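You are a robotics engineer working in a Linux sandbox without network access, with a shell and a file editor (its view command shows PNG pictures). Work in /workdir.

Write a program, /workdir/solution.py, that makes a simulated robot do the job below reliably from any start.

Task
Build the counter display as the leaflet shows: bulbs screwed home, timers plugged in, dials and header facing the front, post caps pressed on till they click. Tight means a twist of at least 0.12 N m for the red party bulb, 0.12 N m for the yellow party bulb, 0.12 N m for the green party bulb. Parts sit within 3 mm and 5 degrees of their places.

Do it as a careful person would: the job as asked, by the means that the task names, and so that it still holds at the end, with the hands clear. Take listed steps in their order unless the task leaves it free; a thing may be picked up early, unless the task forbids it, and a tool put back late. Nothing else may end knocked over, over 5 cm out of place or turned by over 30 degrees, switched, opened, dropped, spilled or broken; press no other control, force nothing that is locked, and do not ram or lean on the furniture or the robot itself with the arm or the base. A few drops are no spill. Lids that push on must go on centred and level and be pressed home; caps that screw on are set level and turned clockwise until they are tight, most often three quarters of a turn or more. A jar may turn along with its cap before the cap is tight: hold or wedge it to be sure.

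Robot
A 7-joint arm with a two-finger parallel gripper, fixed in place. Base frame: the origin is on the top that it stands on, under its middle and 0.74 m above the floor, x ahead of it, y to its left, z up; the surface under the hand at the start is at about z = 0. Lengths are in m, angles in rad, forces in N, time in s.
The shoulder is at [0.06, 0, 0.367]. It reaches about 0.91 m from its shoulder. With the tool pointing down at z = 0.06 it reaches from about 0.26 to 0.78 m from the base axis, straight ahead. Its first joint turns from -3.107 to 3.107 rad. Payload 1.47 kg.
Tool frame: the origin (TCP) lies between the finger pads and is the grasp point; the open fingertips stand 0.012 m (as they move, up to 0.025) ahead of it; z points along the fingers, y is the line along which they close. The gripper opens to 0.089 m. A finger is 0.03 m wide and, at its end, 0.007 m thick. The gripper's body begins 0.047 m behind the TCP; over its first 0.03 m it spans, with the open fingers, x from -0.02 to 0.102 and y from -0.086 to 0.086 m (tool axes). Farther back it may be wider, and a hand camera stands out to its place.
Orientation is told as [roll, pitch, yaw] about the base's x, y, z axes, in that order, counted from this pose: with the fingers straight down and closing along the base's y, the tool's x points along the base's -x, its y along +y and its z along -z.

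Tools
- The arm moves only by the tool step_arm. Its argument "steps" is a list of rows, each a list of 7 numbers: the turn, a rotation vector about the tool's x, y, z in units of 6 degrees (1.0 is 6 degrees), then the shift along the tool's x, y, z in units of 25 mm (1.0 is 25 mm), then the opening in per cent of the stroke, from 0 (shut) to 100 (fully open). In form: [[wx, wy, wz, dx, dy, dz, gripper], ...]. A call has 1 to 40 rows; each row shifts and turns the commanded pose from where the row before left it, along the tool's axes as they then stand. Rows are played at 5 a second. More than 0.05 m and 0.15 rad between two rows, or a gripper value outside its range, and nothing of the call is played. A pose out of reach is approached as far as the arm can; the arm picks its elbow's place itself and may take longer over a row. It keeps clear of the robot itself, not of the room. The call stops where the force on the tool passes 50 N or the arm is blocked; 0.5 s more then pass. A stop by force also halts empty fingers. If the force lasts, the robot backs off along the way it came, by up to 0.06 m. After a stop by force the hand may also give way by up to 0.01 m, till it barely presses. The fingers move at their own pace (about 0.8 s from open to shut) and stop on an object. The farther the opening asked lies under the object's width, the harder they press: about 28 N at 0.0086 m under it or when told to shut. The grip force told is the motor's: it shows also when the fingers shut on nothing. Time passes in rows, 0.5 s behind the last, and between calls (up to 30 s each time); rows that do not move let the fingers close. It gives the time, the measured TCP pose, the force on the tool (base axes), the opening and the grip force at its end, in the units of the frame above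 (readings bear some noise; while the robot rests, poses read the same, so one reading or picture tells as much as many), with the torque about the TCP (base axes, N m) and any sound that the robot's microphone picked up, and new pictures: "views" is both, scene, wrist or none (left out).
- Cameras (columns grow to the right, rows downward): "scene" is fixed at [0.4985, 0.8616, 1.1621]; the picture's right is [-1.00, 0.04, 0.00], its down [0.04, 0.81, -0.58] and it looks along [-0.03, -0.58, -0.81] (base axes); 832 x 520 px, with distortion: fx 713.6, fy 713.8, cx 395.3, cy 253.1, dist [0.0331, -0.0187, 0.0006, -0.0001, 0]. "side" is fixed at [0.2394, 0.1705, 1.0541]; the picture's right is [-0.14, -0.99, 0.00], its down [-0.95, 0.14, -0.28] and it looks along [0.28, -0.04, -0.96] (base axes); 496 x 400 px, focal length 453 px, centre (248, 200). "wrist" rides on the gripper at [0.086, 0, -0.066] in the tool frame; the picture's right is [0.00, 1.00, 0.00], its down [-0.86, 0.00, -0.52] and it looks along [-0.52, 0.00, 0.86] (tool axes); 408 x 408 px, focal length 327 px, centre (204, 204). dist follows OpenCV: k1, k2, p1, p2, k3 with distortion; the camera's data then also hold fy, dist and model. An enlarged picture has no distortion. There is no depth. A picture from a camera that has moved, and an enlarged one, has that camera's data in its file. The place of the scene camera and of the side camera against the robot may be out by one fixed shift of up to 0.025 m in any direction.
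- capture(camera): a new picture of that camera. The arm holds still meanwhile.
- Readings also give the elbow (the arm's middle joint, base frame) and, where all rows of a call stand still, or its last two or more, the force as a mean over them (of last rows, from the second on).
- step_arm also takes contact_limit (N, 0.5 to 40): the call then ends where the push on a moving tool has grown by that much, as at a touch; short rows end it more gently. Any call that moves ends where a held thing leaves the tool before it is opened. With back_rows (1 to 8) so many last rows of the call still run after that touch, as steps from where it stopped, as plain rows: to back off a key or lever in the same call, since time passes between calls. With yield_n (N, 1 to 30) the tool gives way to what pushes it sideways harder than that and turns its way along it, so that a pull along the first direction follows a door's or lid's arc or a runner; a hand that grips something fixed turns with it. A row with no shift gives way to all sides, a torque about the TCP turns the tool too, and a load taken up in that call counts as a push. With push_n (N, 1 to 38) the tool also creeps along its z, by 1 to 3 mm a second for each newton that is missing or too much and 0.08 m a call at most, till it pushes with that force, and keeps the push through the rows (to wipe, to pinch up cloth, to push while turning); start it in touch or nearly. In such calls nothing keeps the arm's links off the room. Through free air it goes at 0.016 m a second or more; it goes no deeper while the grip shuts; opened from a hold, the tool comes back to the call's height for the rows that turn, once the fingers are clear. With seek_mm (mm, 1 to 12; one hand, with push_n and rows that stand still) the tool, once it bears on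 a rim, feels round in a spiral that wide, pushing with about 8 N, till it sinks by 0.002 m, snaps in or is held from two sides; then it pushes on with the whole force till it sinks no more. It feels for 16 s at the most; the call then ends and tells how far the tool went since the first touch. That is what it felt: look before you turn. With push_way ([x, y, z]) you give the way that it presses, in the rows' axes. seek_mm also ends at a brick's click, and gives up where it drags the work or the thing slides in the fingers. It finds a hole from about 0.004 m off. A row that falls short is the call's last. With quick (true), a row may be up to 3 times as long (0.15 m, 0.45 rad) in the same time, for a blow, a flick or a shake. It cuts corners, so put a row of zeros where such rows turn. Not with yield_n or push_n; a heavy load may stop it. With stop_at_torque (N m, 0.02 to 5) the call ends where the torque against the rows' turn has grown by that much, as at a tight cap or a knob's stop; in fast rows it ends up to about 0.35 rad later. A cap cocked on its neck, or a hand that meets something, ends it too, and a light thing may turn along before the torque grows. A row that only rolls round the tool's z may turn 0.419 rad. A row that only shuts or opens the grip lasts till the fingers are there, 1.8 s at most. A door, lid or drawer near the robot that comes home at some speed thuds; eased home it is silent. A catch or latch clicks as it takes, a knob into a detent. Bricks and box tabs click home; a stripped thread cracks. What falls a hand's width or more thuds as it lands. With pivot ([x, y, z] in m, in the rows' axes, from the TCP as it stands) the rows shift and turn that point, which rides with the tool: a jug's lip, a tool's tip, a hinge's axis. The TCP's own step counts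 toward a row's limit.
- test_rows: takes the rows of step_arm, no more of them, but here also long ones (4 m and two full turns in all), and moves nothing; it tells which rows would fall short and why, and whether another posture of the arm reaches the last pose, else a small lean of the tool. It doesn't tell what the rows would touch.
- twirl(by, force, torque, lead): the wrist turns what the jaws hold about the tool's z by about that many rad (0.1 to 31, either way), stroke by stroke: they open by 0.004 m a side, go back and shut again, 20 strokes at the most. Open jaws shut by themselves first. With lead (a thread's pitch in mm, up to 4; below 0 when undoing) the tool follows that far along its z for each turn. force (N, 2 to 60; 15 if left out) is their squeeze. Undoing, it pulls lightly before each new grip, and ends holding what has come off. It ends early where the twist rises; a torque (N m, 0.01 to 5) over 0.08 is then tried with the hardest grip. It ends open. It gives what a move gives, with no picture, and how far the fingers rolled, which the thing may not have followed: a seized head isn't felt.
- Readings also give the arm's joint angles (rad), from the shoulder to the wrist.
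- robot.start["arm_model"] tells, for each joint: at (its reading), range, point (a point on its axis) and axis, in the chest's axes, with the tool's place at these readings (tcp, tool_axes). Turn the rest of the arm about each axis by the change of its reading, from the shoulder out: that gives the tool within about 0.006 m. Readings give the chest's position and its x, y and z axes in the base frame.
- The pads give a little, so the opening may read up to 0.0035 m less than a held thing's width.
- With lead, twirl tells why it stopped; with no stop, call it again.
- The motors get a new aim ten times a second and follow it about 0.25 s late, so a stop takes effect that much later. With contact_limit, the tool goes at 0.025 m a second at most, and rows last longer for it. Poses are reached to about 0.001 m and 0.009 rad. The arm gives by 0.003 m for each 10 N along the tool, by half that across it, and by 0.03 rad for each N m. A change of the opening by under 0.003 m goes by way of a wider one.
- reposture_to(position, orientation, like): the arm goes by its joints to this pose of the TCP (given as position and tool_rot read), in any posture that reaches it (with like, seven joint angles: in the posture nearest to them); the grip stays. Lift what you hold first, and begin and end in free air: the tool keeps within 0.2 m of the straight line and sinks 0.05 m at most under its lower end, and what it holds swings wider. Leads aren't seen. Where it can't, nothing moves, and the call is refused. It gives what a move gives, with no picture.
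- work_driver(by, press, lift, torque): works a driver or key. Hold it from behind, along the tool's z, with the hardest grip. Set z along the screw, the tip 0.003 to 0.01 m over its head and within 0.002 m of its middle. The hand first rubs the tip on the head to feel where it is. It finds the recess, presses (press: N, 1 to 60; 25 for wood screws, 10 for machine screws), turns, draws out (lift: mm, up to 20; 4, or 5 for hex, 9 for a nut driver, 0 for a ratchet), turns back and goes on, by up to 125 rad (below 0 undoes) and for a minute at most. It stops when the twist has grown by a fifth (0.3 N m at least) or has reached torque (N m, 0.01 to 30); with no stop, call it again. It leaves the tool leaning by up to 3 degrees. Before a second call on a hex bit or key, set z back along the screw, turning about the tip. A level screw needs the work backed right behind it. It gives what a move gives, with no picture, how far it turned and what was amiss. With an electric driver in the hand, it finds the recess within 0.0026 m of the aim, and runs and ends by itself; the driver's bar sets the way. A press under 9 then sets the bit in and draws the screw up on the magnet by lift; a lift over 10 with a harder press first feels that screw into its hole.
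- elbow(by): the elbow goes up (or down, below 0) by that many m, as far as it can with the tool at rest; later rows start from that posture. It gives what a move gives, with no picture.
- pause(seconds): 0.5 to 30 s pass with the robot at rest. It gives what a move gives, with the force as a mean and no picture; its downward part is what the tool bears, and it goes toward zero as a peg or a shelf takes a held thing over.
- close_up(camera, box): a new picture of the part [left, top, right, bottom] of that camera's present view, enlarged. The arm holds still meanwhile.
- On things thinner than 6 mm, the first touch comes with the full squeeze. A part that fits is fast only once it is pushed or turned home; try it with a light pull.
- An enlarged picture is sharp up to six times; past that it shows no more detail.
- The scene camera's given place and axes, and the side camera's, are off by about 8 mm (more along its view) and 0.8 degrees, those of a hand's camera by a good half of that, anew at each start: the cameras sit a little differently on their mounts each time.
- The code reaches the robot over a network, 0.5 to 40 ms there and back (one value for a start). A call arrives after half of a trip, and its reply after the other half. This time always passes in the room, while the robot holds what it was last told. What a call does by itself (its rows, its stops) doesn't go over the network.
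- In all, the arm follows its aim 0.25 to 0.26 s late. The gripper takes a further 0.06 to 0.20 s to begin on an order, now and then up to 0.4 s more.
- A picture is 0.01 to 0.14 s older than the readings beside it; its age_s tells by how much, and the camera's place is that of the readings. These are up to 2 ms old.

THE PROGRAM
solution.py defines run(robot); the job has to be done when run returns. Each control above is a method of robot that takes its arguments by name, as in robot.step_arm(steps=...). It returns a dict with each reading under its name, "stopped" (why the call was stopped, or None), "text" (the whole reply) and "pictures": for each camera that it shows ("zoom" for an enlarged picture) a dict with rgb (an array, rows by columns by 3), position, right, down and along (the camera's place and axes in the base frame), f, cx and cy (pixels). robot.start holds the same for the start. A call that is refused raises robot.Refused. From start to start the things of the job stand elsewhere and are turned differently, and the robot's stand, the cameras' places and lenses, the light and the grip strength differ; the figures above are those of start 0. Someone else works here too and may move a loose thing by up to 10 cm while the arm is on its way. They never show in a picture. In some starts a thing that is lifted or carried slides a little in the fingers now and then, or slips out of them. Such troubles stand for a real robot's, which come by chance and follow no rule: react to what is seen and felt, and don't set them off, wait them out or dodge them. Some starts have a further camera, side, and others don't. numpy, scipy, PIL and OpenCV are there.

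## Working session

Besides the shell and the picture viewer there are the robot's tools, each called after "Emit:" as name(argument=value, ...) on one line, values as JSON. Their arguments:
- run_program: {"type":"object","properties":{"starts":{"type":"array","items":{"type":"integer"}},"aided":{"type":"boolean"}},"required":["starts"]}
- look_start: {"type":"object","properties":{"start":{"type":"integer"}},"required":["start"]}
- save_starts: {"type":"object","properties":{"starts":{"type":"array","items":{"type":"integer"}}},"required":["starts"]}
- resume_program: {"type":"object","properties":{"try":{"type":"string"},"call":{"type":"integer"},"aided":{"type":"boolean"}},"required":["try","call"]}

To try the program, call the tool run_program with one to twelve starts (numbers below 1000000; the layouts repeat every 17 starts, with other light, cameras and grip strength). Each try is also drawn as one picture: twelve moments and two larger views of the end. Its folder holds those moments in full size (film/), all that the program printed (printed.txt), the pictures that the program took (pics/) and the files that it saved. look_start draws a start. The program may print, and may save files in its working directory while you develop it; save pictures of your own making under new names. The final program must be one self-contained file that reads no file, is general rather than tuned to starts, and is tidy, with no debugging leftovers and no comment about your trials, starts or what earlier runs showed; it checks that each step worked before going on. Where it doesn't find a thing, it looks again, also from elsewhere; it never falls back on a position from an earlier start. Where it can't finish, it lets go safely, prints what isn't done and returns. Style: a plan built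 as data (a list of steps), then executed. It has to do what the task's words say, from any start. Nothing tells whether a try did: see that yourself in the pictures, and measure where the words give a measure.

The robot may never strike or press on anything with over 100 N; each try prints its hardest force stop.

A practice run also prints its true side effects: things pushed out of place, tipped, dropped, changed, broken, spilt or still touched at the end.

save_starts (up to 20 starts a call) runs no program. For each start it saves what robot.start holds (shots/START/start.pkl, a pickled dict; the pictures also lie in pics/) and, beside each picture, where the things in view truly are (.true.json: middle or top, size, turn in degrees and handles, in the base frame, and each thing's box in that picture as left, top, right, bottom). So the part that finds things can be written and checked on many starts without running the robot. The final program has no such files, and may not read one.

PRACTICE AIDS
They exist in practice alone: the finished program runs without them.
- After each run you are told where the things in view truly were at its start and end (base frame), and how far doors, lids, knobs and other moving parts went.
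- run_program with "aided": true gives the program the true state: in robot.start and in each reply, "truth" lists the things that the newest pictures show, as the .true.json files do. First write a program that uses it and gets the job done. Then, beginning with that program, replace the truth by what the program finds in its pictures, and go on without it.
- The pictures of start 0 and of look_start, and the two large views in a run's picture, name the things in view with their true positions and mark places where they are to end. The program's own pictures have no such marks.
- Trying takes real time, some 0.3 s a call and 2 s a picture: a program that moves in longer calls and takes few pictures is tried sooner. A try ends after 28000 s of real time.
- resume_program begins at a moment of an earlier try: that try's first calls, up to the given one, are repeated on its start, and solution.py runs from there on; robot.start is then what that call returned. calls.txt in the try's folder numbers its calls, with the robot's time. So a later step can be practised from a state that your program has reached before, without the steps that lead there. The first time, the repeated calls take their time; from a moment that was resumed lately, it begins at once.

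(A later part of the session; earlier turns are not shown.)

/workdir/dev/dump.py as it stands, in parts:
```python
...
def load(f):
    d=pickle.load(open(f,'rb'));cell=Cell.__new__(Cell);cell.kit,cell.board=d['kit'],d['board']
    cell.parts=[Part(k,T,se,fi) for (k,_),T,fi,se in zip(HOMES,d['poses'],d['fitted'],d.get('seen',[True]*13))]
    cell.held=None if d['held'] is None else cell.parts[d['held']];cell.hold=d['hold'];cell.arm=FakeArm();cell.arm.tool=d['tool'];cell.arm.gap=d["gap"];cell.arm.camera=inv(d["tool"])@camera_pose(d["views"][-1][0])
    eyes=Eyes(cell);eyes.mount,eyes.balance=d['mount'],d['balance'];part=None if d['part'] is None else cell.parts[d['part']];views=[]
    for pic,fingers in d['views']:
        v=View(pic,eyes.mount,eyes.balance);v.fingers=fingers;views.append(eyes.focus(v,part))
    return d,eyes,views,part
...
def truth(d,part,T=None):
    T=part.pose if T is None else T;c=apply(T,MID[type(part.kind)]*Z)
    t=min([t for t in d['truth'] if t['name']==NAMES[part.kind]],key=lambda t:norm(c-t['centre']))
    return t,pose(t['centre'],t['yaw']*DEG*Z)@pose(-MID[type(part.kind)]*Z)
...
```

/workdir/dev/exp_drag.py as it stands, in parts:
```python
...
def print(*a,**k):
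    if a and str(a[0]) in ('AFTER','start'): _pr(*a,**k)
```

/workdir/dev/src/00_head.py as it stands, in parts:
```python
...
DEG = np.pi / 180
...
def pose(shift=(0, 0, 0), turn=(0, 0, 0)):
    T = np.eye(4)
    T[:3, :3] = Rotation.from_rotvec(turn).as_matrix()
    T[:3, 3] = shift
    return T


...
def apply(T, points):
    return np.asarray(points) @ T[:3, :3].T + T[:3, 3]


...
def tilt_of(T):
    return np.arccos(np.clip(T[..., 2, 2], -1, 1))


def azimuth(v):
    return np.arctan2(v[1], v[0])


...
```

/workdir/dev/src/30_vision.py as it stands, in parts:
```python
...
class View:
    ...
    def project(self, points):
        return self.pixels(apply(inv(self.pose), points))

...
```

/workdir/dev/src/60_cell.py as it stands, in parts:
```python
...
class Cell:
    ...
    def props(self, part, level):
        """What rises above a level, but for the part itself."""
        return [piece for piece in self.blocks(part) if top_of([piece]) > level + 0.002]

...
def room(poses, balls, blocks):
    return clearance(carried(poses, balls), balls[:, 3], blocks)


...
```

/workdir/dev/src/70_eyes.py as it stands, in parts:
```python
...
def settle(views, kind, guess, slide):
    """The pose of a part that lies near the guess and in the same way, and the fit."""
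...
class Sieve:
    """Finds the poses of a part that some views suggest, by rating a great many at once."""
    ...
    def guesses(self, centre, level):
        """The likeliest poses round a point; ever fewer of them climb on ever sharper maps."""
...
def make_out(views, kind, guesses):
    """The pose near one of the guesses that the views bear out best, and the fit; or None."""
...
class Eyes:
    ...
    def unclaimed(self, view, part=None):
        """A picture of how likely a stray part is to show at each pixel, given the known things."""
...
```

```bash
cd /workdir; for s in 273 280; do echo == $s; grep -v '~stopped' runs/064_start$s/printed.txt | awk '/== screw in the red/{exit} 1' | cut -c1-200 | head -40; ls runs/064_start$s | grep -E 'd00[0-3].*(spot|study)0'; done; grep -E 'bulb True .* tilt ([12][0-9]|[3-6][0-9])\.[0-9]/0 ' runs/0[4-6]*/printed.txt | cut -c1-200
```

```text
== 273
 align 6 sup 0.98 n 857 kit [442.4  80.8] -135.03 mount [ 0.5  5.2 -2.4] [ 1.8 10.3  6.5]
 align 6 sup 0.98 n 857 kit [442.4  80.8] -135.03 mount [ 0.5  5.2 -2.4] [ 1.8 10.3  6.5]
 spot 6 red party bulb False err [-18.1 -12.2   0.2] yaw - tilt 0.0/0 sup 0.17 n 8
 spot 6 yellow party bulb True err [-0.3 -1.1  0.2] yaw - tilt 0.0/0 sup 1.00 n 48
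 spot 6 green party bulb True err [ 0.4 -0.8  0.2] yaw - tilt 0.0/0 sup 1.00 n 48
 spot 6 dial timer True err [ 0.8 -1.3 -0.6] yaw 0 tilt 0.5/0 sup 0.94 n 94
 spot 6 dial timer True err [ 1.4 -1.  -1.7] yaw 0 tilt 0.3/0 sup 0.97 n 98
 spot 14 red price ticket True err [-0.6 -0.5  0. ] yaw 0 tilt 0.6/0 sup 1.00 n 47
 spot 14 yellow price ticket True err [ 0.2 -0.3 -0. ] yaw 0 tilt 0.2/0 sup 0.94 n 44
 spot 14 green price ticket True err [ 0.1 -0.6  0. ] yaw 0 tilt 0.5/0 sup 0.89 n 42
 spot 14 grooved post True err [ 0.3 -0.5 -0.5] yaw 1 tilt 0.0/0 sup 0.91 n 102
 spot 14 grooved post True err [-0.3 -0.3 -0.5] yaw 0 tilt 0.1/0 sup 0.97 n 109
 spot 14 header board True err [-0.6 -0.6 -0.1] yaw 0 tilt 0.5/0 sup 1.00 n 77
 spot 14 post cap False err [-0.4 -0.6 -0. ] yaw 0 tilt 0.0/0 sup 0.59 n 26
 spot 14 post cap False err [-12.5 -16.2  -0. ] yaw -42 tilt 0.0/0 sup 0.39 n 17
 spot 6 red party bulb False err [-18.1 -12.2   0.2] yaw - tilt 0.0/0 sup 0.17 n 8
 study 14 - 18 red party bulb True at [271. 179.  35.] views 2 err [-8.9 -4.1  3.7] yaw - tilt 33.8/0 sup 0.96 n 99 cpu 4
 find 6 red party bulb True err [-8.9 -4.1  3.7] yaw - tilt 33.8/0 cpu 4.1
 spot 14 post cap False err [-0.4 -0.6 -0. ] yaw 0 tilt 0.0/0 sup 0.59 n 26
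 study 18 - 24 post cap True at [-222.  -24.   35.] views 2 err [-0.5 -0.5 -0. ] yaw 0 tilt 0.0/0 sup 0.86 n 79 cpu 3
 find 14 post cap True err [-0.5 -0.5 -0. ] yaw 0 tilt 0.0/0 cpu 3.0
 spot 14 post cap False err [-12.5 -16.2  -0. ] yaw -42 tilt 0.0/0 sup 0.06 n 2
 study 24 - 30 post cap True at [-299.  -38.   35.] views 2 err [-0.5 -0.8 -0. ] yaw 0 tilt 0.0/0 sup 0.97 n 89 cpu 3
 find 14 post cap True err [-0.5 -0.8 -0. ] yaw 0 tilt 0.0/0 cpu 3.3
d0006_spot0.pkl
d0016_study0.pkl
d0037_spot0.pkl
== 280
 align 6 sup 0.97 n 802 kit [442.6  81.1] -135.00 mount [ 1.   2.7 -0.6] [-3.1  4.2  1.8]
 align 6 sup 0.97 n 802 kit [442.6  81.1] -135.00 mount [ 1.   2.7 -0.6] [-3.1  4.2  1.8]
 spot 5 red party bulb False err [ 14.7 -20.    0.2] yaw - tilt 0.0/0 sup 0.10 n 5
 spot 5 yellow party bulb False err [ 14.7 -16.1   0.2] yaw - tilt 0.0/0 sup 0.12 n 6
 spot 5 green party bulb True err [-0.5  0.3  0.2] yaw - tilt 0.0/0 sup 1.00 n 48
 spot 5 dial timer False err [-8.2 -4.5  2. ] yaw -85 tilt 0.0/24 sup 0.32 n 32
 spot 5 dial timer True err [-0.1  0.4 -1. ] yaw 0 tilt 0.2/0 sup 0.94 n 94
 spot 13 red price ticket True err [-1.  -0.6  0. ] yaw 0 tilt 0.6/0 sup 1.00 n 47
 spot 13 yellow price ticket True err [-0.2 -0.6  0. ] yaw 0 tilt 0.6/0 sup 0.98 n 46
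 spot 13 green price ticket True err [-0.3 -0.9  0. ] yaw 0 tilt 0.2/0 sup 0.87 n 41
 spot 13 grooved post True err [-0.2 -0.7 -0.5] yaw 1 tilt 0.2/0 sup 0.93 n 104
 spot 13 grooved post True err [-0.5 -0.4 -0.5] yaw 0 tilt 0.3/0 sup 0.95 n 106
 spot 13 header board True err [-1.4 -1.  -0. ] yaw 0 tilt 0.5/0 sup 1.00 n 79
 spot 13 post cap False err [-0.8 -0.8 -0. ] yaw 0 tilt 0.0/0 sup 0.59 n 26
 spot 13 post cap True err [ 0.8 -1.7  0. ] yaw -1 tilt 0.0/0 sup 0.68 n 30
 spot 5 red party bulb False err [ 14.7 -20.    0.2] yaw - tilt 0.0/0 sup 0.10 n 5
 study 13 - 17 red party bulb True at [234. 195.  35.] views 2 err [ 6.5 -8.9  7.3] yaw - tilt 40.2/0 sup 0.84 n 133 cpu 4
 find 5 red party bulb True err [ 6.5 -8.9  7.3] yaw - tilt 40.2/0 cpu 3.9
 spot 5 yellow party bulb False err [ 14.7 -16.1   0.2] yaw - tilt 0.0/0 sup 0.12 n 6
 study 17 - 21 yellow party bulb True at [234.  -9.  35.] views 2 err [-0.2 -0.2  0.2] yaw - tilt 0.0/0 sup 0.86 n 106 cpu 4
 find 5 yellow party bulb True err [-0.2 -0.2  0.2] yaw - tilt 0.0/0 cpu 3.7
 spot 5 dial timer False err [-8.2 -4.5  2. ] yaw -85 tilt 0.0/24 sup 0.32 n 32
 study 21 - 25 dial timer True at [374.  17.  35.] views 2 err [-0.1 -1.5 -0.2] yaw 0 tilt 23.6/24 sup 0.93 n 185 cpu 4
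 find 5 dial timer True err [-0.1 -1.5 -0.2] yaw 0 tilt 23.6/24 cpu 4.3
 spot 13 post cap False err [-0.8 -0.8 -0. ] yaw 0 tilt 0.0/0 sup 0.59 n 26
 study 25 - 32 post cap True at [-300.  -39.   35.] views 2 err [-0.9 -1.  -0. ] yaw 0 tilt 0.0/0 sup 1.00 n 92 cpu 3
 find 13 post cap True err [-0.9 -1.  -0. ] yaw 0 tilt 0.0/0 cpu 3.4
d0005_spot0.pkl
d0015_study0.pkl
d0038_spot0.pkl
runs/061_start243/printed.txt: study 13 - 17 red party bulb True at [274. 179.  35.] views 2 err [-9.5 -0.6  3.7] yaw - tilt 32.5/0 sup 0.99 n 95 cpu 4
runs/061_start243/printed.txt: find 5 red party bulb True err [-9.5 -0.6  3.7] yaw - tilt 32.5/0 cpu 3.7
runs/061_start243/printed.txt: spot 34 red party bulb True err [-9.5 -0.7  3.3] yaw - tilt 32.5/0 sup 1.00 n 48
runs/064_start273/printed.txt: study 14 - 18 red party bulb True at [271. 179.  35.] views 2 err [-8.9 -4.1  3.7] yaw - tilt 33.8/0 sup 0.96 n 99 cpu 4
runs/064_start273/printed.txt: find 6 red party bulb True err [-8.9 -4.1  3.7] yaw - tilt 33.8/0 cpu 4.1
runs/064_start273/printed.txt: spot 37 red party bulb True err [-8.6 -3.9  3.7] yaw - tilt 33.8/0 sup 1.00 n 48
runs/064_start280/printed.txt: study 13 - 17 red party bulb True at [234. 195.  35.] views 2 err [ 6.5 -8.9  7.3] yaw - tilt 40.2/0 sup 0.84 n 133 cpu 4
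runs/064_start280/printed.txt: find 5 red party bulb True err [ 6.5 -8.9  7.3] yaw - tilt 40.2/0 cpu 3.9
runs/064_start280/printed.txt: spot 38 red party bulb True err [ 5.  -7.3  6.8] yaw - tilt 40.2/0 sup 0.88 n 42
runs/064_start285/printed.txt: study 13 - 17 red party bulb True at [244. 191.  35.] views 2 err [ 5.7 -9.2  1.7] yaw - tilt 33.0/0 sup 0.78 n 80 cpu 3
runs/064_start285/printed.txt: find 5 red party bulb True err [ 5.7 -9.2  1.7] yaw - tilt 33.0/0 cpu 3.3
runs/064_start285/printed.txt: spot 41 red party bulb True err [ 4.8 -8.7  2. ] yaw - tilt 33.0/0 sup 0.68 n 56
```

```bash
cd /workdir; cat dev/src/70_eyes.py
```

```text
# ---------------------------------------------------------------- looking with the hand camera

CLOSING_IN = (0.003, 0.002, 0.0012, 0.0007, 0.0005)


def is_sound(result, support=0.5):
    return result.support > support and result.count >= 20


def settle(views, kind, guess, slide):
    """The pose of a part that lies near the guess and in the same way, and the fit."""
    pivot, play, along = guess @ pose(kind.anchor), kind.play, 0.01
    if tilt_of(guess) > 0.3:
        pivot, play = pose(pivot[:3, 3]), (1e-4, 1e-4, 1e-4, 0.2)
    elif isinstance(kind, Card) and abs(unit(apply(inv(pivot), views[0].pose[:3, 3]))[1]) < 0.25:
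        along = 0.0002
    return fit_pose(views, kind.outline, guess, (along, 0.01, play[0]), play[1:], CLOSING_IN, slide, pivot)


def recognise(views, kind, guesses, refine, trust=1.15):
    """Refines the guesses, trusting the later ones less; gives the best pose and its fit, or None."""
    best, least = None, 0
    for found, result in map(refine, guesses):
        if is_sound(result) and result.merit > least and all(kind.faces_right(view, found) for view in views):
            best, least = (found, result), trust * result.merit
    return best


def likeness(view, kind, T, reach):
    """A quick measure of how well the part shows within reach of T."""
    seen = inv(view.pose) @ T
    shape = kind.outline(inv(seen)[:3, 3])[::2]
    shape = shape[view.sees(apply(T, shape[:, :3]))]
    if len(shape) < 10:
        return -1
    scale = view.focal[0] / apply(seen, kind.anchor)[2]
    return best_shift(view, shape, *edge_pixels(view, shape, seen), reach * scale, 8)[1] * len(shape) ** 0.3


def peaks(view, kind, marks):
    """The middles of the patches in which the marks of a part crowd, the densest first."""
    scale = view.focal[0] / norm(view.on_level(view.centre, 0.04) - view.pose[:3, 3])
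    marks = cv2.GaussianBlur(marks, (0, 0), kind.blur * scale)
    span = scale * norm(np.ptp(kind.balls[:, :3], axis=0))
    pixels = np.stack(np.meshgrid(*map(np.arange, view.size)), -1)
    for _ in range(12):
        top = np.unravel_index(marks.argmax(), marks.shape)
        if marks[top] < 0.04:
            return
        near = norm(pixels - pixels[top], axis=2) < max(0.8 * span, 2 * kind.blur * scale)
        labels = cv2.connectedComponents((near & (marks > 0.4 * marks[top])).astype(np.uint8))[1]
        patch = labels == labels[top]
        yield pixels[patch].mean(0)
        marks[cv2.GaussianBlur(patch.astype(np.float32), (0, 0), kind.blur * scale) > 0.05] = 0


class Sieve:
    """Finds the poses of a part that some views suggest, by rating a great many at once."""
    WAYS, SIGHTS, CHANCE = 16, unit(np.random.default_rng(0).normal(size=(300, 3))), np.random.default_rng(1)

    def __init__(self, kind, views, weights):
        self.kind, self.views = kind, views
        shapes = [kind.outline(kind.anchor + 0.25 * sight) for sight in self.SIGHTS]
        self.sizes = np.array([len(shape) for shape in shapes]) ** 0.3
        shapes = np.array([shape[np.linspace(0, len(shape) - 1, 40).astype(int)] for shape in shapes], np.float32)
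        self.points = shapes[..., :3] - kind.anchor.astype(np.float32)
        planes = np.cross(self.points - 0.25 * self.SIGHTS[:, None], shapes[..., 3:6])
        self.tangents = shapes[..., 3:6] * np.sign((planes * shapes[..., 6:9]).sum(-1, keepdims=True), dtype=np.float32)
        mixes, sorts = np.unique(shapes[..., 9:].reshape(-1, 4), axis=0, return_inverse=True)
        self.layers = self.WAYS * sorts.reshape(shapes.shape[:2])
        self.traces = [np.dstack([self.trace(view, mix[:3], mix[3]) for mix in mixes]) * weight[..., None]
                       for view, weight in zip(views, weights)]

    def trace(self, view, mix, either):
        """For each pixel and each outward direction: how clearly an edge of that sort shows."""
        rgb = cv2.GaussianBlur(view.rgb, (0, 0), 1.0)
        down, right = np.gradient(rgb @ mix) / (12 + rgb.mean(-1))
        angles = np.linspace(0, 2 * np.pi, self.WAYS, endpoint=False, dtype=np.float32)
        fall = -right[..., None] * np.cos(angles) - down[..., None] * np.sin(angles)
        aslant = np.abs(np.roll(fall, self.WAYS // 4, axis=2))
        return np.sqrt(ramp((np.abs(fall) if either else fall) - 1.5 * aslant, 0.004, 0.06))

    @staticmethod
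    def spread(trace, reach):
        """Lets each edge count within a reach, in pixels, but only as far as it stands out from its surroundings."""
        size = int(2 * reach) | 1
        near = cv2.blur(cv2.dilate(trace, np.ones((size, size))), (size, size))
        return near - cv2.blur(near, (6 * size, 6 * size))

    def rate(self, maps, rotations, places):
        """How well the part shows in each of these rotations, with its anchor at these places."""
        scores = 0
        for view, layers in zip(self.views, maps):
            sights = (np.einsum('ni,nij->nj', view.pose[:3, 3] - places, rotations) @ self.SIGHTS.T).argmax(1)
            turned = (rotations.transpose(0, 2, 1) @ view.pose[:3, :3]).astype(np.float32)
            points = self.points[sights] @ turned + apply(inv(view.pose), places)[:, None].astype(np.float32)
            (x, y, z), (u, v, w) = np.moveaxis(points, 2, 0), np.moveaxis(self.tangents[sights] @ turned, 2, 0)
            ways = np.rint(np.arctan2(z * u - x * w, y * w - z * v) * (self.WAYS / 2 / np.pi)).astype(int) % self.WAYS
            column, row = (np.clip(across / z * float(focal) + float(middle) + 0.5, 0, size - 1).astype(int)
                           for across, focal, middle, size in zip((x, y), view.focal, view.centre, view.size))
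            scores = scores + layers[row, column, self.layers[sights] + ways].mean(1) * self.sizes[sights]
        return scores

    def scatter(self, centre, level, count):
        """Random poses round a point: some rest on the level, the others are turned any way, on it or above."""
        kind, chance = self.kind, self.CHANCE
        rests = np.array([rest[:3, :3] for _, rest in kind.rests])[chance.integers(len(kind.rests), size=count)]
        rests = Rotation.from_euler('ZX', chance.uniform(-1, 1, (count, 2)) * (np.pi, kind.tipping)).as_matrix() @ rests
        leaning = np.arange(count) % 4 > 2 * bool(kind.tipping)
        rotations = np.where(leaning[:, None, None], Rotation.random(count, chance).as_matrix(), rests)
        heights = np.max([np.abs(rotations[:, 2]) @ half + rounding - rotations[:, 2] @ (B[:3, 3] - kind.anchor)
                          for B, half, rounding in kind.blocks], axis=0)
        return rotations, np.c_[centre[:2] + 1.3 * kind.blur * chance.normal(size=(count, 2)),
                                level + heights + leaning * chance.uniform(0, 0.04, count)]

    def guesses(self, centre, level):
        """The likeliest poses round a point; ever fewer of them climb on ever sharper maps."""
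        kind, chance = self.kind, self.CHANCE
        rotations, places = self.scatter(centre, level, 150000)
        lever = np.ptp(kind.balls[:, :3], axis=0).max() / 2 + 0.01
        for tolerance, count, rounds in ((0.004, 1500, 60), (0.002, 250, 120), (0.001, 60, 160)):
            maps = [self.spread(trace, tolerance * view.focal[0] / norm(centre - view.pose[:3, 3]))
                    for view, trace in zip(self.views, self.traces)]
            scores = np.concatenate([self.rate(maps, rotations[i:i + 2000], places[i:i + 2000])
                                     for i in range(0, len(places), 2000)])
            best = np.argsort(-scores)[:count]
            rotations, places, scores = rotations[best], places[best], scores[best]
            for _ in range(rounds):
                turn, shift = chance.normal(size=(2, count, 3)) * tolerance * chance.uniform(0.2, 2, (count, 1))
                turned, shifted = Rotation.from_rotvec(turn / lever).as_matrix() @ rotations, places + shift
                rating = self.rate(maps, turned, shifted)
                better = rating > scores
                rotations[better], places[better], scores[better] = turned[better], shifted[better], rating[better]
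        found = []
        for i in np.argsort(-scores):
            T = pose(places[i], Rotation.from_matrix(rotations[i]).as_rotvec()) @ pose(-kind.anchor)
            if not any(is_near(kind.nearest(T, other), other, 0.005, 12 * DEG) for other in found):
                found.append(T)
        return found[:5]


def make_out(views, kind, guesses):
    """The pose near one of the guesses that the views bear out best, and the fit; or None."""
    def refine(guess):
        return fit_pose(views, kind.outline, guess, 0.01, 0.2, CLOSING_IN, pivot=guess @ pose(kind.anchor))

    best, _ = max(map(refine, guesses), key=lambda pair: pair[1].merit)
    return recognise(views, kind, best @ np.array(kind.lookalike), refine, 1.0)


class Eyes:
    """Finds the kit and its parts, and sees how a part lies in the hand."""

    def __init__(self, cell):
        self.cell, self.arm = cell, cell.arm
        self.mount, self.balance = np.eye(4), 1.0
        self.blemishes = []

    def view(self, box=None):
        view = View(self.arm.picture(box), self.mount, self.balance)
        view.fingers = moved(self.arm.tool, finger_blocks(self.arm.gap))
        if self.cell.held:
            self.cell.held.pose = self.arm.tool @ self.cell.hold
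        return view

    def focus(self, view, part=None):
        """Sets what may hide a part, or else the plinth, in this view."""
        cell = self.cell
        view.screens = view.fingers + cell.part_blocks(part)
        if part:
            view.screens += moved(cell.kit, PLINTH) + moved(cell.board, BOARD[1:])
        return view

    def viewpoints(self, point, distance, sides, slant, part, margin):
        """The few best poses of the tool for a view of a point."""
        cell = self.cell
        aim = apply(CAMERA_IN_TOOL, distance * unit(np.array((0, -0.08, 1))))
        ways = np.array(list(itertools.product(np.arange(12) * 30 * DEG, np.array((-20, -5, 10, 25)) * DEG)))
        poses = np.array([hand_pose(point, *way) @ pose(-aim) for way in ways])
        costs = cell.rate(poses[:, None], self.arm.balls(), cell.blocks(), margin)
        costs += 2 * np.abs(27 * DEG - ways[:, 1] - slant)
        if sides is not None:
            costs += 1.5 * np.abs(wrap(ways[:, :1] - sides)).min(1)
        if part:
            spots = apply(part.pose, part.kind.balls[:, :3]) + point - part.place
            costs += [3 * screened(eye, spots, cell.blocks(part)).mean() for eye in (poses @ CAMERA_IN_TOOL)[:, :3, 3]]
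        return [poses[i] for i in np.argsort(costs)[:4] if np.isfinite(costs[i])]

    def look_at(self, point, distance, sides=None, slant=20 * DEG, part=None, margin=0.015):
        """A view of a point, if it can be had from that distance, one of those azimuths and at that slant."""
        for farther in (0, 0.06, 0.13, 0.22):
            for goal in self.viewpoints(point, distance + farther, sides, slant, part, margin):
                try:
                    self.cell.travel(goal)
                    return self.view()
                except Lost:
                    raise
                except Trouble:
                    continue
        raise Trouble('there is no place to look from')

    def glance(self):
        """The kit's rough pose from the fixed cameras; the arm makes way for them if it has to."""
        arm = self.arm
        cameras = [name for name in ('scene', 'side') if name in arm.robot.start['pictures']]
        for swing in (0, 0.9, -0.9, 0.01):
            if swing:
                self.cell.travel(hand_pose((0.06 + 0.33 * np.cos(swing), 0.33 * np.sin(swing), 0.42), swing))
            for name in cameras + ['wrist']:
                kit = find_plinth(View(arm.robot.capture(camera=name)['pictures'][name]))
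                if kit is not None:
                    yield kit

    def survey(self, homes):
        """Finds the kit, measures the hand camera's mount on the plinth, and looks where the parts are."""
        cell = self.cell
        for kit in self.glance():
            self.lay_out(kit, homes)
            first = self.look_at(apply(kit, 0.05 * Z), 0.38, slant=10 * DEG, margin=0.06)
            kit = find_plinth(first)
            if kit is not None:
                break
        else:
            raise Trouble('the plinth is not to be seen')
        self.lay_out(kit, homes)
        self.balance = white_balance(first, kit)
        views, heading = [first], azimuth(kit[:, 0])
        for at, distance, side, slant in (((0.27, 0.07, 0.05), 0.34, 180, 15), ((0.13, 0, 0.06), 0.17, 90, 30),
                                          ((0, -0.01, 0.06), 0.19, 200, 30), ((-0.13, 0, 0.06), 0.17, 0, 30),
                                          ((-0.27, 0.07, 0.08), 0.36, 0, 20)):
            views.append(self.look_at(apply(cell.kit, at), distance, heading + side * DEG, slant * DEG, margin=0.03))
            self.align(views)
        if self.align(views).support < 0.5:
            raise Trouble('the pictures of the plinth do not agree')
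        self.lay_out(cell.kit, homes)
        overviews = [views[1] if apply(inv(cell.kit), part.place)[0] > 0 else views[-1] for part in cell.parts]
        for part, view in zip(cell.parts, overviews):
            self.track(part, view)
        for part, view in zip(cell.parts, overviews):
            if not part.seen:
                self.search(part, view)
        if all(part.seen for part in cell.parts):
            self.blemishes = [(view, cv2.dilate(self.marks(view), np.ones((5, 5)))) for view in views[:2] + views[-1:]]

    def lay_out(self, kit, homes):
        self.cell.kit = self.cell.board = kit
        self.cell.parts = [Part(kind, kit @ home) for kind, home in homes]

    def align(self, views):
        """Refines the kit's pose and the camera's mount on all views so far."""
        for view in views:
            self.focus(view)
        self.cell.kit, self.mount, result = calibrate(
            views, self.cell.kit, self.mount, (0.01, 0.01, 1e-5, 1e-5, 1e-5, 0.03), (0.005,) * 3 + (0.012,) * 3, 0.012)
        for view in views:
            view.pose = view.given @ self.mount
        return result

    def check_plinth(self, view):
        """Follows the plinth if it has shifted a little; False if it is not where it was."""
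        kit, result = fit_pose([self.focus(view)], plinth_outline, self.cell.kit, (0.002, 0.002, 1e-6),
                               (1e-6, 1e-6, 0.003), (0.003, 0.0015, 0.0008, 0.0005))
        if result.support > 0.5 and result.count > 40:
            self.cell.move_kit(kit)
        return result.support > 0.5 or result.tried < 40

    def refind_plinth(self):
        cell = self.cell
        for side in np.arange(3) * 120 * DEG:
            view = self.focus(self.look_at(apply(cell.kit, 0.05 * Z), 0.34, side, 10 * DEG, margin=0.04))
            fits = [fit_pose([view], plinth_outline, guess, (0.01, 0.01, 1e-6), (1e-6, 1e-6, 0.05),
                             (0.005, 0.003, 0.002, 0.001, 0.0006), 0.02) for guess in [cell.kit] + plinth_guesses(view)]
            kit, result = max(fits, key=lambda pair: pair[1].merit)
            if result.support > 0.55 and result.count > 40:
                return cell.move_kit(kit)
        raise Trouble('the plinth is not to be seen')

    def track(self, part, view):
        """Whether a view shows the part about where it was; its pose is then brought up to date."""
        kind, views = part.kind, [self.focus(view, part)]
        guesses = kind.bedded(part.pose, self.cell.level(part.place)) @ np.array(kind.doubts)
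        found = recognise(views, kind, guesses, lambda guess: settle(views, kind, guess, 0.008))
        part.seen = (bool(found) and is_sound(found[1], 0.65 if tilt_of(found[0]) < 0.3 else 0.55)
                     and self.is_possible(part, found[0]))
        if part.seen:
            part.pose = found[0]
        return part.seen

    def unclaimed(self, view, part=None):
        """A picture of how likely a stray part is to show at each pixel, given the known things."""
        cell, eye = self.cell, view.pose[:3, 3]
        pixels = np.stack(np.meshgrid(np.arange(1, view.size[0], 3), np.arange(1, view.size[1], 3)), -1)
        points = view.on_level(pixels, -0.003).reshape(-1, 3)

        def shadow(blocks, operation=cv2.MORPH_DILATE):
            mask = screened(eye, points, blocks).reshape(pixels.shape[:2])
            return cv2.morphologyEx(mask.astype(np.uint8), operation, np.ones((4, 4)))

        coloured = [piece for other in cell.parts if other.seen and other.kind.colour and other is not part
                    for piece in moved(other.pose, other.kind.blocks)]
        known = shadow(view.fingers + STAND + moved(cell.board, BACKDROP[:2]) + coloured)
        if not (part and part.kind.colour):
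            known |= shadow(moved(cell.kit, FITTINGS + ROSES) + moved(cell.board, BOARD[1:] + LABEL))
            known |= shadow(cell.part_blocks(part))
            for B, half, _ in moved(cell.kit, PLINTH[-1:]) + moved(cell.board, BOARD[:1]):
                known |= shadow([(B, half, 0)], cv2.MORPH_GRADIENT)
                known |= shadow([(raised(B, half[2]), half * (1, 1, 0.01), 0)], cv2.MORPH_GRADIENT)
            for earlier, blemishes in self.blemishes:
                known |= earlier.look_up(blemishes, view.on_level(pixels, BOARD_TOP)) > 0.3
        return cv2.resize((1 - known) * (0.3 + 0.7 * shadow(moved(cell.board, BOARD[:1]))), tuple(view.size))

    def marks(self, view, part=None):
        """A picture of what hints at a stray part: its colour, or else the edges of something grey."""
        if part and part.kind.colour:
            return part.kind.colour.paint(view.rgb) * self.unclaimed(view, part)
        light = np.log(view.rgb.mean(-1) + 15)
        sharp, soft = (np.hypot(*np.gradient(cv2.GaussianBlur(light, (0, 0), size))) for size in (1.0, 4.0))
        grey = cv2.dilate(ramp(view.rgb.min(-1) / (view.rgb.max(-1) + 10), 0.6, 0.7), np.ones((5, 5)))
        return ramp(sharp - soft, 0.005, 0.015) * grey * self.unclaimed(view, part)

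    def study(self, part, centre):
        """Looks from several sides at what lies near a point; True if that is the part, whose pose is then known.

        A view counts if it hints at the part; the header's back, which is as grey as the board, gives no such hint.
        A cap that lies on its side gets a further look, at one end, to tell its mouth from its top.
        """
        kind, views, pixels, sides = part.kind, [], [], np.arange(12) * 30 * DEG
        for _ in range(3):
            aim = np.r_[centre[:2], max(centre[2], kind.anchor[2])]
            view = self.focus(self.look_at(aim, 0.19 + kind.anchor[2], sides, 30 * DEG, part), part)
            sides = sides[np.abs(wrap(sides - azimuth(self.arm.tool[:, 0]))) > 75 * DEG]
            pixel = next((pixel for pixel in peaks(view, kind, self.marks(view, part))
                          if norm(view.on_level(pixel, centre[2]) - centre) < 0.04 + kind.anchor[2]), None)
            if isinstance(kind, Header):
                views.append(view)
            elif pixel is not None:
                views, pixels = views + [view], pixels + [pixel]
                centre = meeting(views, pixels, centre)
            if not views:
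                return False
            if len(views) > 1 and self.identify(part, views, centre):
                if isinstance(kind, Cap) and abs(part.pose[2, 2]) < 0.6:
                    ends = azimuth(part.pose[:, 2]) + np.array((0, np.pi))
                    views.append(self.focus(self.look_at(part.place, 0.16, ends, 50 * DEG, part), part))
                    self.identify(part, views, part.place)
                return True
        return False

    def identify(self, part, views, centre):
        """Whether some views, each of which may be a little off, show the part near a point.

        It is only taken to lean if that fits clearly better and there is something to lean on.
        """
        kind = part.kind
        sieve = Sieve(kind, views, [np.float32(0.4 + 0.6 * (self.unclaimed(view, part) > 0.15)) for view in views])
        found = make_out(views, kind, sieve.guesses(centre, BOARD_TOP if kind.tipping else self.cell.level(centre)))
        if found:
            level = self.cell.level(apply(found[0], kind.anchor))
            resting = settle(views, kind, kind.bedded(found[0], level, 4), 0.002)
            propped = room(found[0][None], kind.balls, self.cell.props(part, level))[0] < 0.008
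            T, result = resting if resting[1].merit > (0.85 if propped else 0.6) * found[1].merit else found
            result.count = max(result.count, sum(fit_pose([view], kind.outline, T, 0.001, 1e-4, CLOSING_IN[2:])[1].count
                                                 for view in views))
            if is_sound(result, 0.8 if len(views) < 3 else 0.59) and self.is_possible(part, T):
                part.pose, part.seen = kind.bedded(nearest(T, kind.twins, part.pose), level), True
        return part.seen

    def is_possible(self, part, T):
        """Whether a part can be at this pose: near the board, not sunk into anything, and not in another's place."""
        cell, place, balls = self.cell, apply(T, part.kind.anchor), part.kind.balls
        solids = [TABLE] + moved(cell.kit, PLINTH[-1:]) + moved(cell.board, BOARD[:1])
        return (cell.is_near_board(place) and room(T[None], balls, solids)[0] > -0.007
                and all(norm(place - other.place) > 0.012 for other in cell.parts if other.seen and other is not part))

    def spot(self, part, view, tried):
        """Studies the places in a view that hint at a part, but for those already tried; True if it is found."""
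        for pixel in itertools.islice(peaks(view, part.kind, self.marks(view, part)), 3):
            point = view.on_level(pixel, 0.1 if self.cell.level(view.on_level(pixel, 0.1)) > 0.08 else 0.035)
            if self.cell.is_near_board(point) and all(norm(point - other) > 0.03 for other in tried):
                tried.append(point)
                if self.study(part, point):
                    return True
        return False

    def search(self, part, view=None):
        """Looks for a part: in the given view, from round where it was, and then all over the board."""
        cell, tried, part.seen = self.cell, [], False
        near = np.r_[part.place[:2], 0.04]
        stations = sorted((apply(cell.board, (x, y, 0.04)) for y in (0.1, -0.15) for x in (-0.35, 0, 0.35)),
                          key=lambda point: norm(point - near))
        for i, point in enumerate([None] * bool(view) + [near] * 2 + stations):
            with contextlib.suppress(Trouble):
                if point is not None:
                    cell.open_to(STROKE)
                    view = self.look_at(point, 0.28 + part.kind.anchor[2] if point is near else 0.38, 2.2 * i, 15 * DEG)
                if self.track(part, view) or self.spot(part, view, tried):
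                    return
                if point is near and isinstance(part.kind, Header) and self.study(part, near):
                    return

    def retrace(self, part, haunts):
        """Looks whether a part that left the fingers right over one of its haunts has dropped into it."""
        fallen = raised(part.pose, self.cell.level(part.place) - part.pose[2, 3])
        for T in haunts:
            if norm((T - fallen)[:2, 3]) < 0.02:
                part.pose = T
                self.cell.open_to(STROKE)
                if self.track(part, self.look_at(part.place, 0.2 + part.kind.anchor[2], slant=40 * DEG, part=part)):
                    return
        part.pose = fallen

    def face(self, part):
        """Looks at the face of a standing card, since its edge does not show where it is along its length."""
        if tilt_of(part.pose) > 0.3:
            return
        kind, believed = part.kind, part.pose
        view = self.look_at(part.place, 0.16 + 2.5 * kind.anchor[2], azimuth(believed[:, 0]) + FACES, 40 * DEG, part)
        if not self.track(part, view):
            part.pose = max((believed @ pose(share * kind.HALF * X) for share in np.linspace(-1, 1, 25)),
                            key=lambda T: likeness(view, kind, T, 0.006))
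        if not (part.seen or self.track(part, view)):
            part.pose = believed
            self.search(part, view)

    def review(self, point):
        """Looks whether the loose parts round a point are still where they were."""
        self.cell.open_to(STROKE)
        view = self.look_at(point, 0.3)
        near = [part for part in self.cell.parts if not part.fitted and norm(part.place - point) < 0.13]
        for part in [part for part in near if not self.track(part, view)]:
            self.search(part, view)

    def check_hold(self, view, rolls, lifted):
        """Measures how the part lies between the pads.

        It can turn there, and slide down: as it hangs now, or as it hung in the pose in which the tool lifted it.
        """
        cell, part, tool = self.cell, self.cell.held, self.arm.tool
        kind, seen, view = part.kind, inv(self.arm.camera @ self.mount), self.focus(view, part)
        plumb, earlier = (pose(0.012 * Z, np.arctan2(-T[2, 0], -T[2, 2]) * Y) for T in (tool, lifted))
        free = (0.002 * kind.sway, 0.0002, 0.003, 0.001 + 0.2 * max(rolls), kind.sway / 8, 0.001)
        swings = np.linspace(-kind.sway, kind.sway, 17)

        def shifted(plumb, hold, values):
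            return plumb @ nudge(values) @ inv(plumb) @ hold

        def measure(plumb, views, hold, reaches, slide=0.0):
            result = fit([(self.focus(each, part), kind.outline, lambda values: seen @ shifted(plumb, hold, values))
                          for each in views], free, reaches, slide)
            hold = shifted(plumb, hold, result.values)
            change = inv(plumb) @ hold @ inv(cell.hold) @ plumb
            across, _, down = change[:3, 3]
            doubt = 25 * (abs(across) + max(-down, 0)) + 4 * abs(down) + 0.5 * norm(turn_of(change))
            return result.merit * result.support * (1 - doubt), hold, result

        def roughly(plumb, farthest):
            trials = [shifted(plumb, cell.hold, (0, 0, slide, roll, swing, 0))
                      for roll in rolls for slide in np.arange(0, farthest, 0.006) for swing in swings]
            trials.sort(key=lambda trial: -likeness(view, kind, tool @ trial, 0.004))
            return [measure(plumb, [view], trial, (0.002, 0.0012, 0.0007), 0.004) for trial in trials[:8]]

        def best(fits):
            return max(fits, key=lambda measured: measured[0])

        fits = [measure(plumb, [view], cell.hold, (0.0012, 0.0012, 0.0007))] + roughly(plumb, 0.02)
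        if apart(plumb, earlier)[1] > 30 * DEG and best(others := roughly(earlier, 0.033))[0] > 1.75 * best(fits)[0]:
            plumb, fits = earlier, others
        _, hold, result = best(fits)
        if is_sound(result):
            points = apply(tool @ hold, kind.outline(inv(seen @ hold)[:3, 3])[:, :3])
            points = points[view.sees(points)]
            rows = view.project(points)[:, 1]
            views = [view, self.view(view.box_around(points[rows < rows.min() + 60], 25))]
            trials = [trial for _, trial, _ in fits] + [shifted(plumb, trial, (0, 0, 0, 0, swing / 7, 0))
                                                        for trial in (cell.hold, hold) for swing in swings[1::2]]
            _, closer, result = best(measure(plumb, views, trial, (0.001, 0.0006, 0.0004)) for trial in trials)
            cell.carry(part, closer if is_sound(result, 0.4) else hold)

    def shows_home(self, part, goal, views):
        """Whether the views show a part at its goal, to within 3 mm and 5 degrees.  Once fitted, it cannot turn."""
        kind, views = part.kind, [self.focus(view, part) for view in views]
        goal = nearest(goal, kind.alike + kind.twins, part.pose)
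        guesses = [goal] if part.fitted else nearest(goal, kind.misfits, part.pose) @ np.array(kind.misfits)
        found = recognise(views, kind, guesses, lambda guess: fit_pose(
            views, kind.outline, guess, (0.0001, 0.0001, 0.006), kind.wobble, (0.004, *CLOSING_IN)))
        part.seen = bool(found)
        if part.seen:
            part.pose = found[0]
        return part.seen and misplacement(kind, part.pose, goal) < 1

    def inspect(self, part, goal):
        """Looks, from several sides if need be, whether a part is at its goal."""
        kind, views = part.kind, []
        for sides in kind.sights:
            distance = 0.13 + 2 * kind.anchor[2] * (1 + 0.7 * bool(views))
            part.seen = True
            views.append(self.look_at(apply(goal, kind.anchor), distance, azimuth(goal[:, 0]) + sides, 45 * DEG, part))
            if self.shows_home(part, goal, views):
                return True
        return False


def misplacement(kind, T, goal):
    """How far a part is from its place, as a share of what is allowed.  It cannot lie deeper than its seat."""
    x, y, z = apply(T, kind.anchor) - apply(goal, kind.anchor)
    return max(norm((x, y, max(z, 0))) / 0.003, apart(T, goal)[1] / (5 * DEG))
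```

```bash
cd /workdir/dev; cat dump.py t_case.py t_reg.py; sed -n 1,176p src/50_parts.py | grep -n "def bedded" -A28; grep -n "def righted" -A14 src/50_parts.py
```

```text
from util import *
class FakeArm: pass
def load(f):
    d=pickle.load(open(f,'rb'));cell=Cell.__new__(Cell);cell.kit,cell.board=d['kit'],d['board']
    cell.parts=[Part(k,T,se,fi) for (k,_),T,fi,se in zip(HOMES,d['poses'],d['fitted'],d.get('seen',[True]*13))]
    cell.held=None if d['held'] is None else cell.parts[d['held']];cell.hold=d['hold'];cell.arm=FakeArm();cell.arm.tool=d['tool'];cell.arm.gap=d["gap"];cell.arm.camera=inv(d["tool"])@camera_pose(d["views"][-1][0])
    eyes=Eyes(cell);eyes.mount,eyes.balance=d['mount'],d['balance'];part=None if d['part'] is None else cell.parts[d['part']];views=[]
    for pic,fingers in d['views']:
        v=View(pic,eyes.mount,eyes.balance);v.fingers=fingers;views.append(eyes.focus(v,part))
    return d,eyes,views,part
NAMES={**{k:c+' party bulb' for c,k in BULBS.items()},**{k:c+' price ticket' for c,k in TICKETS.items()},TIMER:'dial timer',POST:'grooved post',HEADER:'header board',CAP:'post cap'}
MID={Bulb:.0392,Timer:.028,Ticket:.018,Post:.0885,Header:.065,Cap:.009}
def truth(d,part,T=None):
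    T=part.pose if T is None else T;c=apply(T,MID[type(part.kind)]*Z)
    t=min([t for t in d['truth'] if t['name']==NAMES[part.kind]],key=lambda t:norm(c-t['centre']))
    return t,pose(t['centre'],t['yaw']*DEG*Z)@pose(-MID[type(part.kind)]*Z)
def err(d,part,T=None):
    T=part.pose if T is None else T;t,G=truth(d,part,T);c=apply(T,MID[type(part.kind)]*Z)
    return 'err(own) %s turn %s tilt/%d'%(1000*G[:3,:3].T@(c-t['centre']),turn_of(inv(G)@T)/DEG,t['tilt'])
from plan_mc import *
def case(f):
    n=int(f.split('start')[1].split('/')[0]);b=make({0:0,1:0,5:0,8:0,9:0,16:0,6:6,10:6,11:6,2:2,4:2,3:3,12:3,13:3,15:3,7:7,14:14}[n%17]);fake(b);ST=pickle.load(open('/workdir/runs/'+f,'rb'));cell=b.cell
    cell.kit,cell.board=ST['kit'],ST['board'];cell.parts=[Part(k,T,se,fi) for (k,_),T,fi,se in zip(HOMES,ST['poses'],ST['fitted'],ST['seen'])]
    for s in b.plan:
        for p in cell.parts:
            if p.fitted and p.kind is s.kind and apart(p.pose,s.goal(cell.kit))[0]<.01: s.part,s.state=p,'done'
    p=cell.parts[ST['part']];p.seen=True
    return b,p
def kit(b,T): T=inv(b.cell.kit)@T;return '%s x%s z%s'%((1000*T[:3,3]).round(),T[:3,0].round(2),T[:3,2].round(2))
"""t_reg.py TAG KINDS [RUNGLOB]: replays dumps, prints statistics and the worst cases"""
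from dump import *
import os,re
from multiprocessing import Pool
tag,kinds=sys.argv[1],sys.argv[2].split(',');runs=sys.argv[3] if len(sys.argv)>3 else '02[0-9]'
IDX={'bulb':(0,1,2),'timer':(3,4),'ticket':(5,6,7),'post':(8,9),'header':(10,),'cap':(11,12)}
import solution as S
LAST={}
_fit=S.fit
def fit_(*a,**k):
    LAST['fit']=r=_fit(*a,**k);return r
S.fit=fit_
def one(f):
    d,eyes,views,part=load(f);kind=part.kind;t,G=truth(d,part);mid=MID[type(kind)]*Z;extra=''
    if tag=='spot':
        off=norm(apply(part.pose,mid)-t['centre']);ok=eyes.track(part,views[0])
        if not ok and (off>.007 or abs(tilt_of(part.pose)/DEG-t['tilt'])>8): return None
        r=settle(views[:1],kind,part.pose,0 if ok else .008)[1]
    elif tag=='hold':
        eyes.view=lambda box=None:views[-1];rolls=(0,)
        if isinstance(kind,Bulb): rolls=kind.SLIGHT
        eyes.check_hold(views[0],rolls,d['tool']);part.pose=d['tool']@eyes.cell.hold;ok=True;r=LAST['fit']
    else:
        plan=make_plan();goal=min([s.goal(d['kit']) for s in plan if s.kind is kind],key=lambda g:norm(apply(g,mid)-t['centre']))
        if norm(apply(goal,mid)-t['centre'])>.0025: return None
        part.pose=goal
        for n in range(1,len(views)+1):
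            ok=eyes.shows_home(part,goal,views[:n])
            if ok: break
        r=LAST['fit'];extra='views %d mis %.2f'%(n,misplacement(kind,part.pose,kind.nearest(goal,part.pose)))
    e=1000*(apply(part.pose,mid)-t['centre'])
    return ok,e,tilt_of(part.pose)/DEG-t['tilt'],r.support,r.count,f.split('/')[-2][:3]+':'+f.split('start')[-1].replace('/d',':')[:-4],extra,t['tilt']
for k in kinds:
    fs=[f for i in IDX[k] for f in sorted(glob.glob('/workdir/runs/%s_start*/d*_%s%d.pkl'%(runs,tag,i)))]
    with Pool(2) as p: R=[r for r in p.map(one,fs) if r]
    E=np.array([r[1] for r in R if r[0]]);T=np.array([r[2] for r in R if r[0]]);S_=np.array([r[3] for r in R])
    print('##',k,len(R),'fails',sum(not r[0] for r in R),'mean',E.mean(0),'xy50/90',np.percentile(norm(E[:,:2],axis=1),(50,90)),'z50/90',np.percentile(abs(E[:,2]),(50,90)),'tilt50/90',np.percentile(abs(T),(50,90)),'sup5/25/50',np.percentile(S_,(5,25,50)))
    for r in sorted(R,key=lambda r:-(100*(not r[0])+norm(r[1])+abs(r[2])/2))[:int(os.environ.get('N',5))]: print('  ',r[5],r[0],r[1].round(1),'dtilt %.1f/%d sup %.2f n %d'%(r[2],r[7],r[3],r[4]),r[6])
142:    def bedded(self, T, level, leeway=1):
143-        """The way of resting on the level that T comes near to, or else T."""
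144-        anchor = apply(T, self.anchor)
145-        rests = [rest @ turn for _, rest in self.rests for turn in self.alike]
146-        rest = min(rests, key=lambda rest: tilt_of(T @ inv(rest)))
147-        height, twist = level + apply(rest, self.anchor)[2], T @ inv(rest)
148-        if tilt_of(twist) < 0.14 * leeway and abs(anchor[2] - height) < 0.006 * leeway:
149-            return pose((*anchor[:2], level), azimuth(twist[:, 0]) * Z) @ rest
150-        return T
151-
152-    def nearest(self, T, other):
153-        """Of the poses in which the part is the same as at T, the one that is least turned against the other pose."""
154-        return nearest(T, self.alike, other)
155-
156-    def faces_right(self, view, T):
157-        return True
158-
159-    def righted(self, T):
160-        """The pose to which the closing fingers bring it."""
161-        return T
162-
163-    def entering(self, corner, inset, height):
164-        """Its pose as it comes to its seat, in the frame of the seat's mouth."""
165-        return pose(height * Z)
166-
167-
168-class Card(Kind):
169-    """A flat part, which the hand camera sees edge on when it is held."""
170-    tumbles = [[(0, 0, 0)], [(90, 0, 0), (-90, 0, 0)]]
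159:    def righted(self, T):
160-        """The pose to which the closing fingers bring it."""
161-        return T
162-
163-    def entering(self, corner, inset, height):
164-        """Its pose as it comes to its seat, in the frame of the seat's mouth."""
165-        return pose(height * Z)
166-
167-
168-class Card(Kind):
169-    """A flat part, which the hand camera sees edge on when it is held."""
170-    tumbles = [[(0, 0, 0)], [(90, 0, 0), (-90, 0, 0)]]
171-
172:    def righted(self, T):
173-        """In its holder it may lean by 3 degrees either way, and it jams there if it is tipped any farther."""
174-        return pose(T[:3, 3], azimuth(T[:, 0]) * Z) if tilt_of(T) < 0.1 else T
175-
176-
177-class Bulb(Kind):
178-    anchor, RADIUS, SEAM, SLIGHT = 0.0563 * Z, 0.0222, 0.0426, both_ways(0, 4, 8, 12)
179-    blocks = [block(anchor, (0, 0, 0), RADIUS), block((0, 0, 0.02), (0, 0, 0.013), 0.007)]
180-    balls = np.array([(*anchor, RADIUS), (0, 0, 0.007, 0.007), (0, 0, 0.024, 0.01)])
181-    alike = turns(12)
182-    tumbles = [[(0, 0, 0)], [(73, 0, 0)]]
183-    play, wobble = (1e-4, 0.04, 0.04, 1e-6), (0.003, 0.003, 1e-6)
184-    depth, sunk = 0.0115, 0.0202
185-    steady = (1,)
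186-    grips = (pinches(anchor, [0], 0.045, 0.060, np.arange(-45, 16, 15) * DEG, (0.020, 0.014, 0.009), rolls=SLIGHT)
```

```bash
cd /workdir/dev; export OMP_NUM_THREADS=1; cat > t_bulb.py <<'E'
from dump import *
from multiprocessing import Pool
fs=['061_start243/d0015_study0.pkl','064_start273/d0016_study0.pkl','064_start280/d0015_study0.pkl','064_start285/d0015_study0.pkl']
tiles=[]
for f in fs:
    d,eyes,views,part=load('/workdir/runs/'+f);kind=part.kind;t,G=truth(d,part);centre=apply(G,kind.anchor);cell=eyes.cell
    sieve = Sieve(kind, views, [np.float32(0.4 + 0.6 * (eyes.unclaimed(view, part) > 0.15)) for view in views])
    found = make_out(views, kind, sieve.guesses(centre, cell.level(centre)))
    level = cell.level(apply(found[0], kind.anchor))
    print(f,'found tilt %.0f'%(tilt_of(found[0])/DEG),'merit %.1f sup %.2f'%(found[1].merit,found[1].support),'anchor z',1000*apply(found[0],kind.anchor)[2],'true',1000*centre[2],'prop',room(found[0][None], kind.balls, cell.props(part, level))[0])
    for _,rest in kind.rests:
        tw=found[0]@inv(rest)
        r=settle(views,kind,pose((*apply(found[0],kind.anchor)[:2],level),azimuth(tw[:,0])*Z)@rest,0.002);print('   rest %.0f merit %.1f sup %.2f n %d'%(tilt_of(r[0])/DEG,r[1].merit,r[1].support,r[1].count))
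    row=[]
    for v in views[:2]:
        c=v.project(centre[None])[0].astype(int);im=np.pad(v.rgb.astype(np.uint8),((80,80),(80,80),(0,0)));row.append(cv2.resize(im[c[1]:c[1]+160,c[0]:c[0]+160],(280,280)))
    tiles.append(np.vstack(row))
cv2.imwrite('/tmp/b.png',np.hstack(tiles)[...,::-1])
E
ls ../runs/061_start243 ../runs/064_start285 | grep study0; python3 t_bulb.py
```

```text
d0015_study0.pkl
d0015_study0.pkl
061_start243/d0015_study0.pkl found tilt 33 merit 94.0 sup 0.99 anchor z 66.14368689441825 true 65.10000000000001 prop -0.013336134570161941
   rest 0 merit 94.0 sup 0.99 n 95
   rest 73 merit 9.1 sup 0.22 n 42
064_start273/d0016_study0.pkl found tilt 34 merit 96.2 sup 0.96 anchor z 65.94318124828649 true 65.10000000000001 prop -0.01291342978379308
   rest 0 merit 82.5 sup 0.93 n 89
   rest 73 merit 10.5 sup 0.23 n 45
064_start280/d0015_study0.pkl found tilt 40 merit 111.3 sup 0.84 anchor z 68.34708715792962 true 65.10000000000001 prop -0.007359788626440231
   rest 0 merit 96.0 sup 1.00 n 96
   rest 73 merit 11.5 sup 0.24 n 47
064_start285/d0015_study0.pkl found tilt 35 merit 60.6 sup 0.77 anchor z 64.02090214443737 true 65.10000000000001 prop -0.011807759854737237
   rest 3 merit 61.9 sup 0.76 n 81
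   rest 73 merit 5.4 sup 0.17 n 32
```

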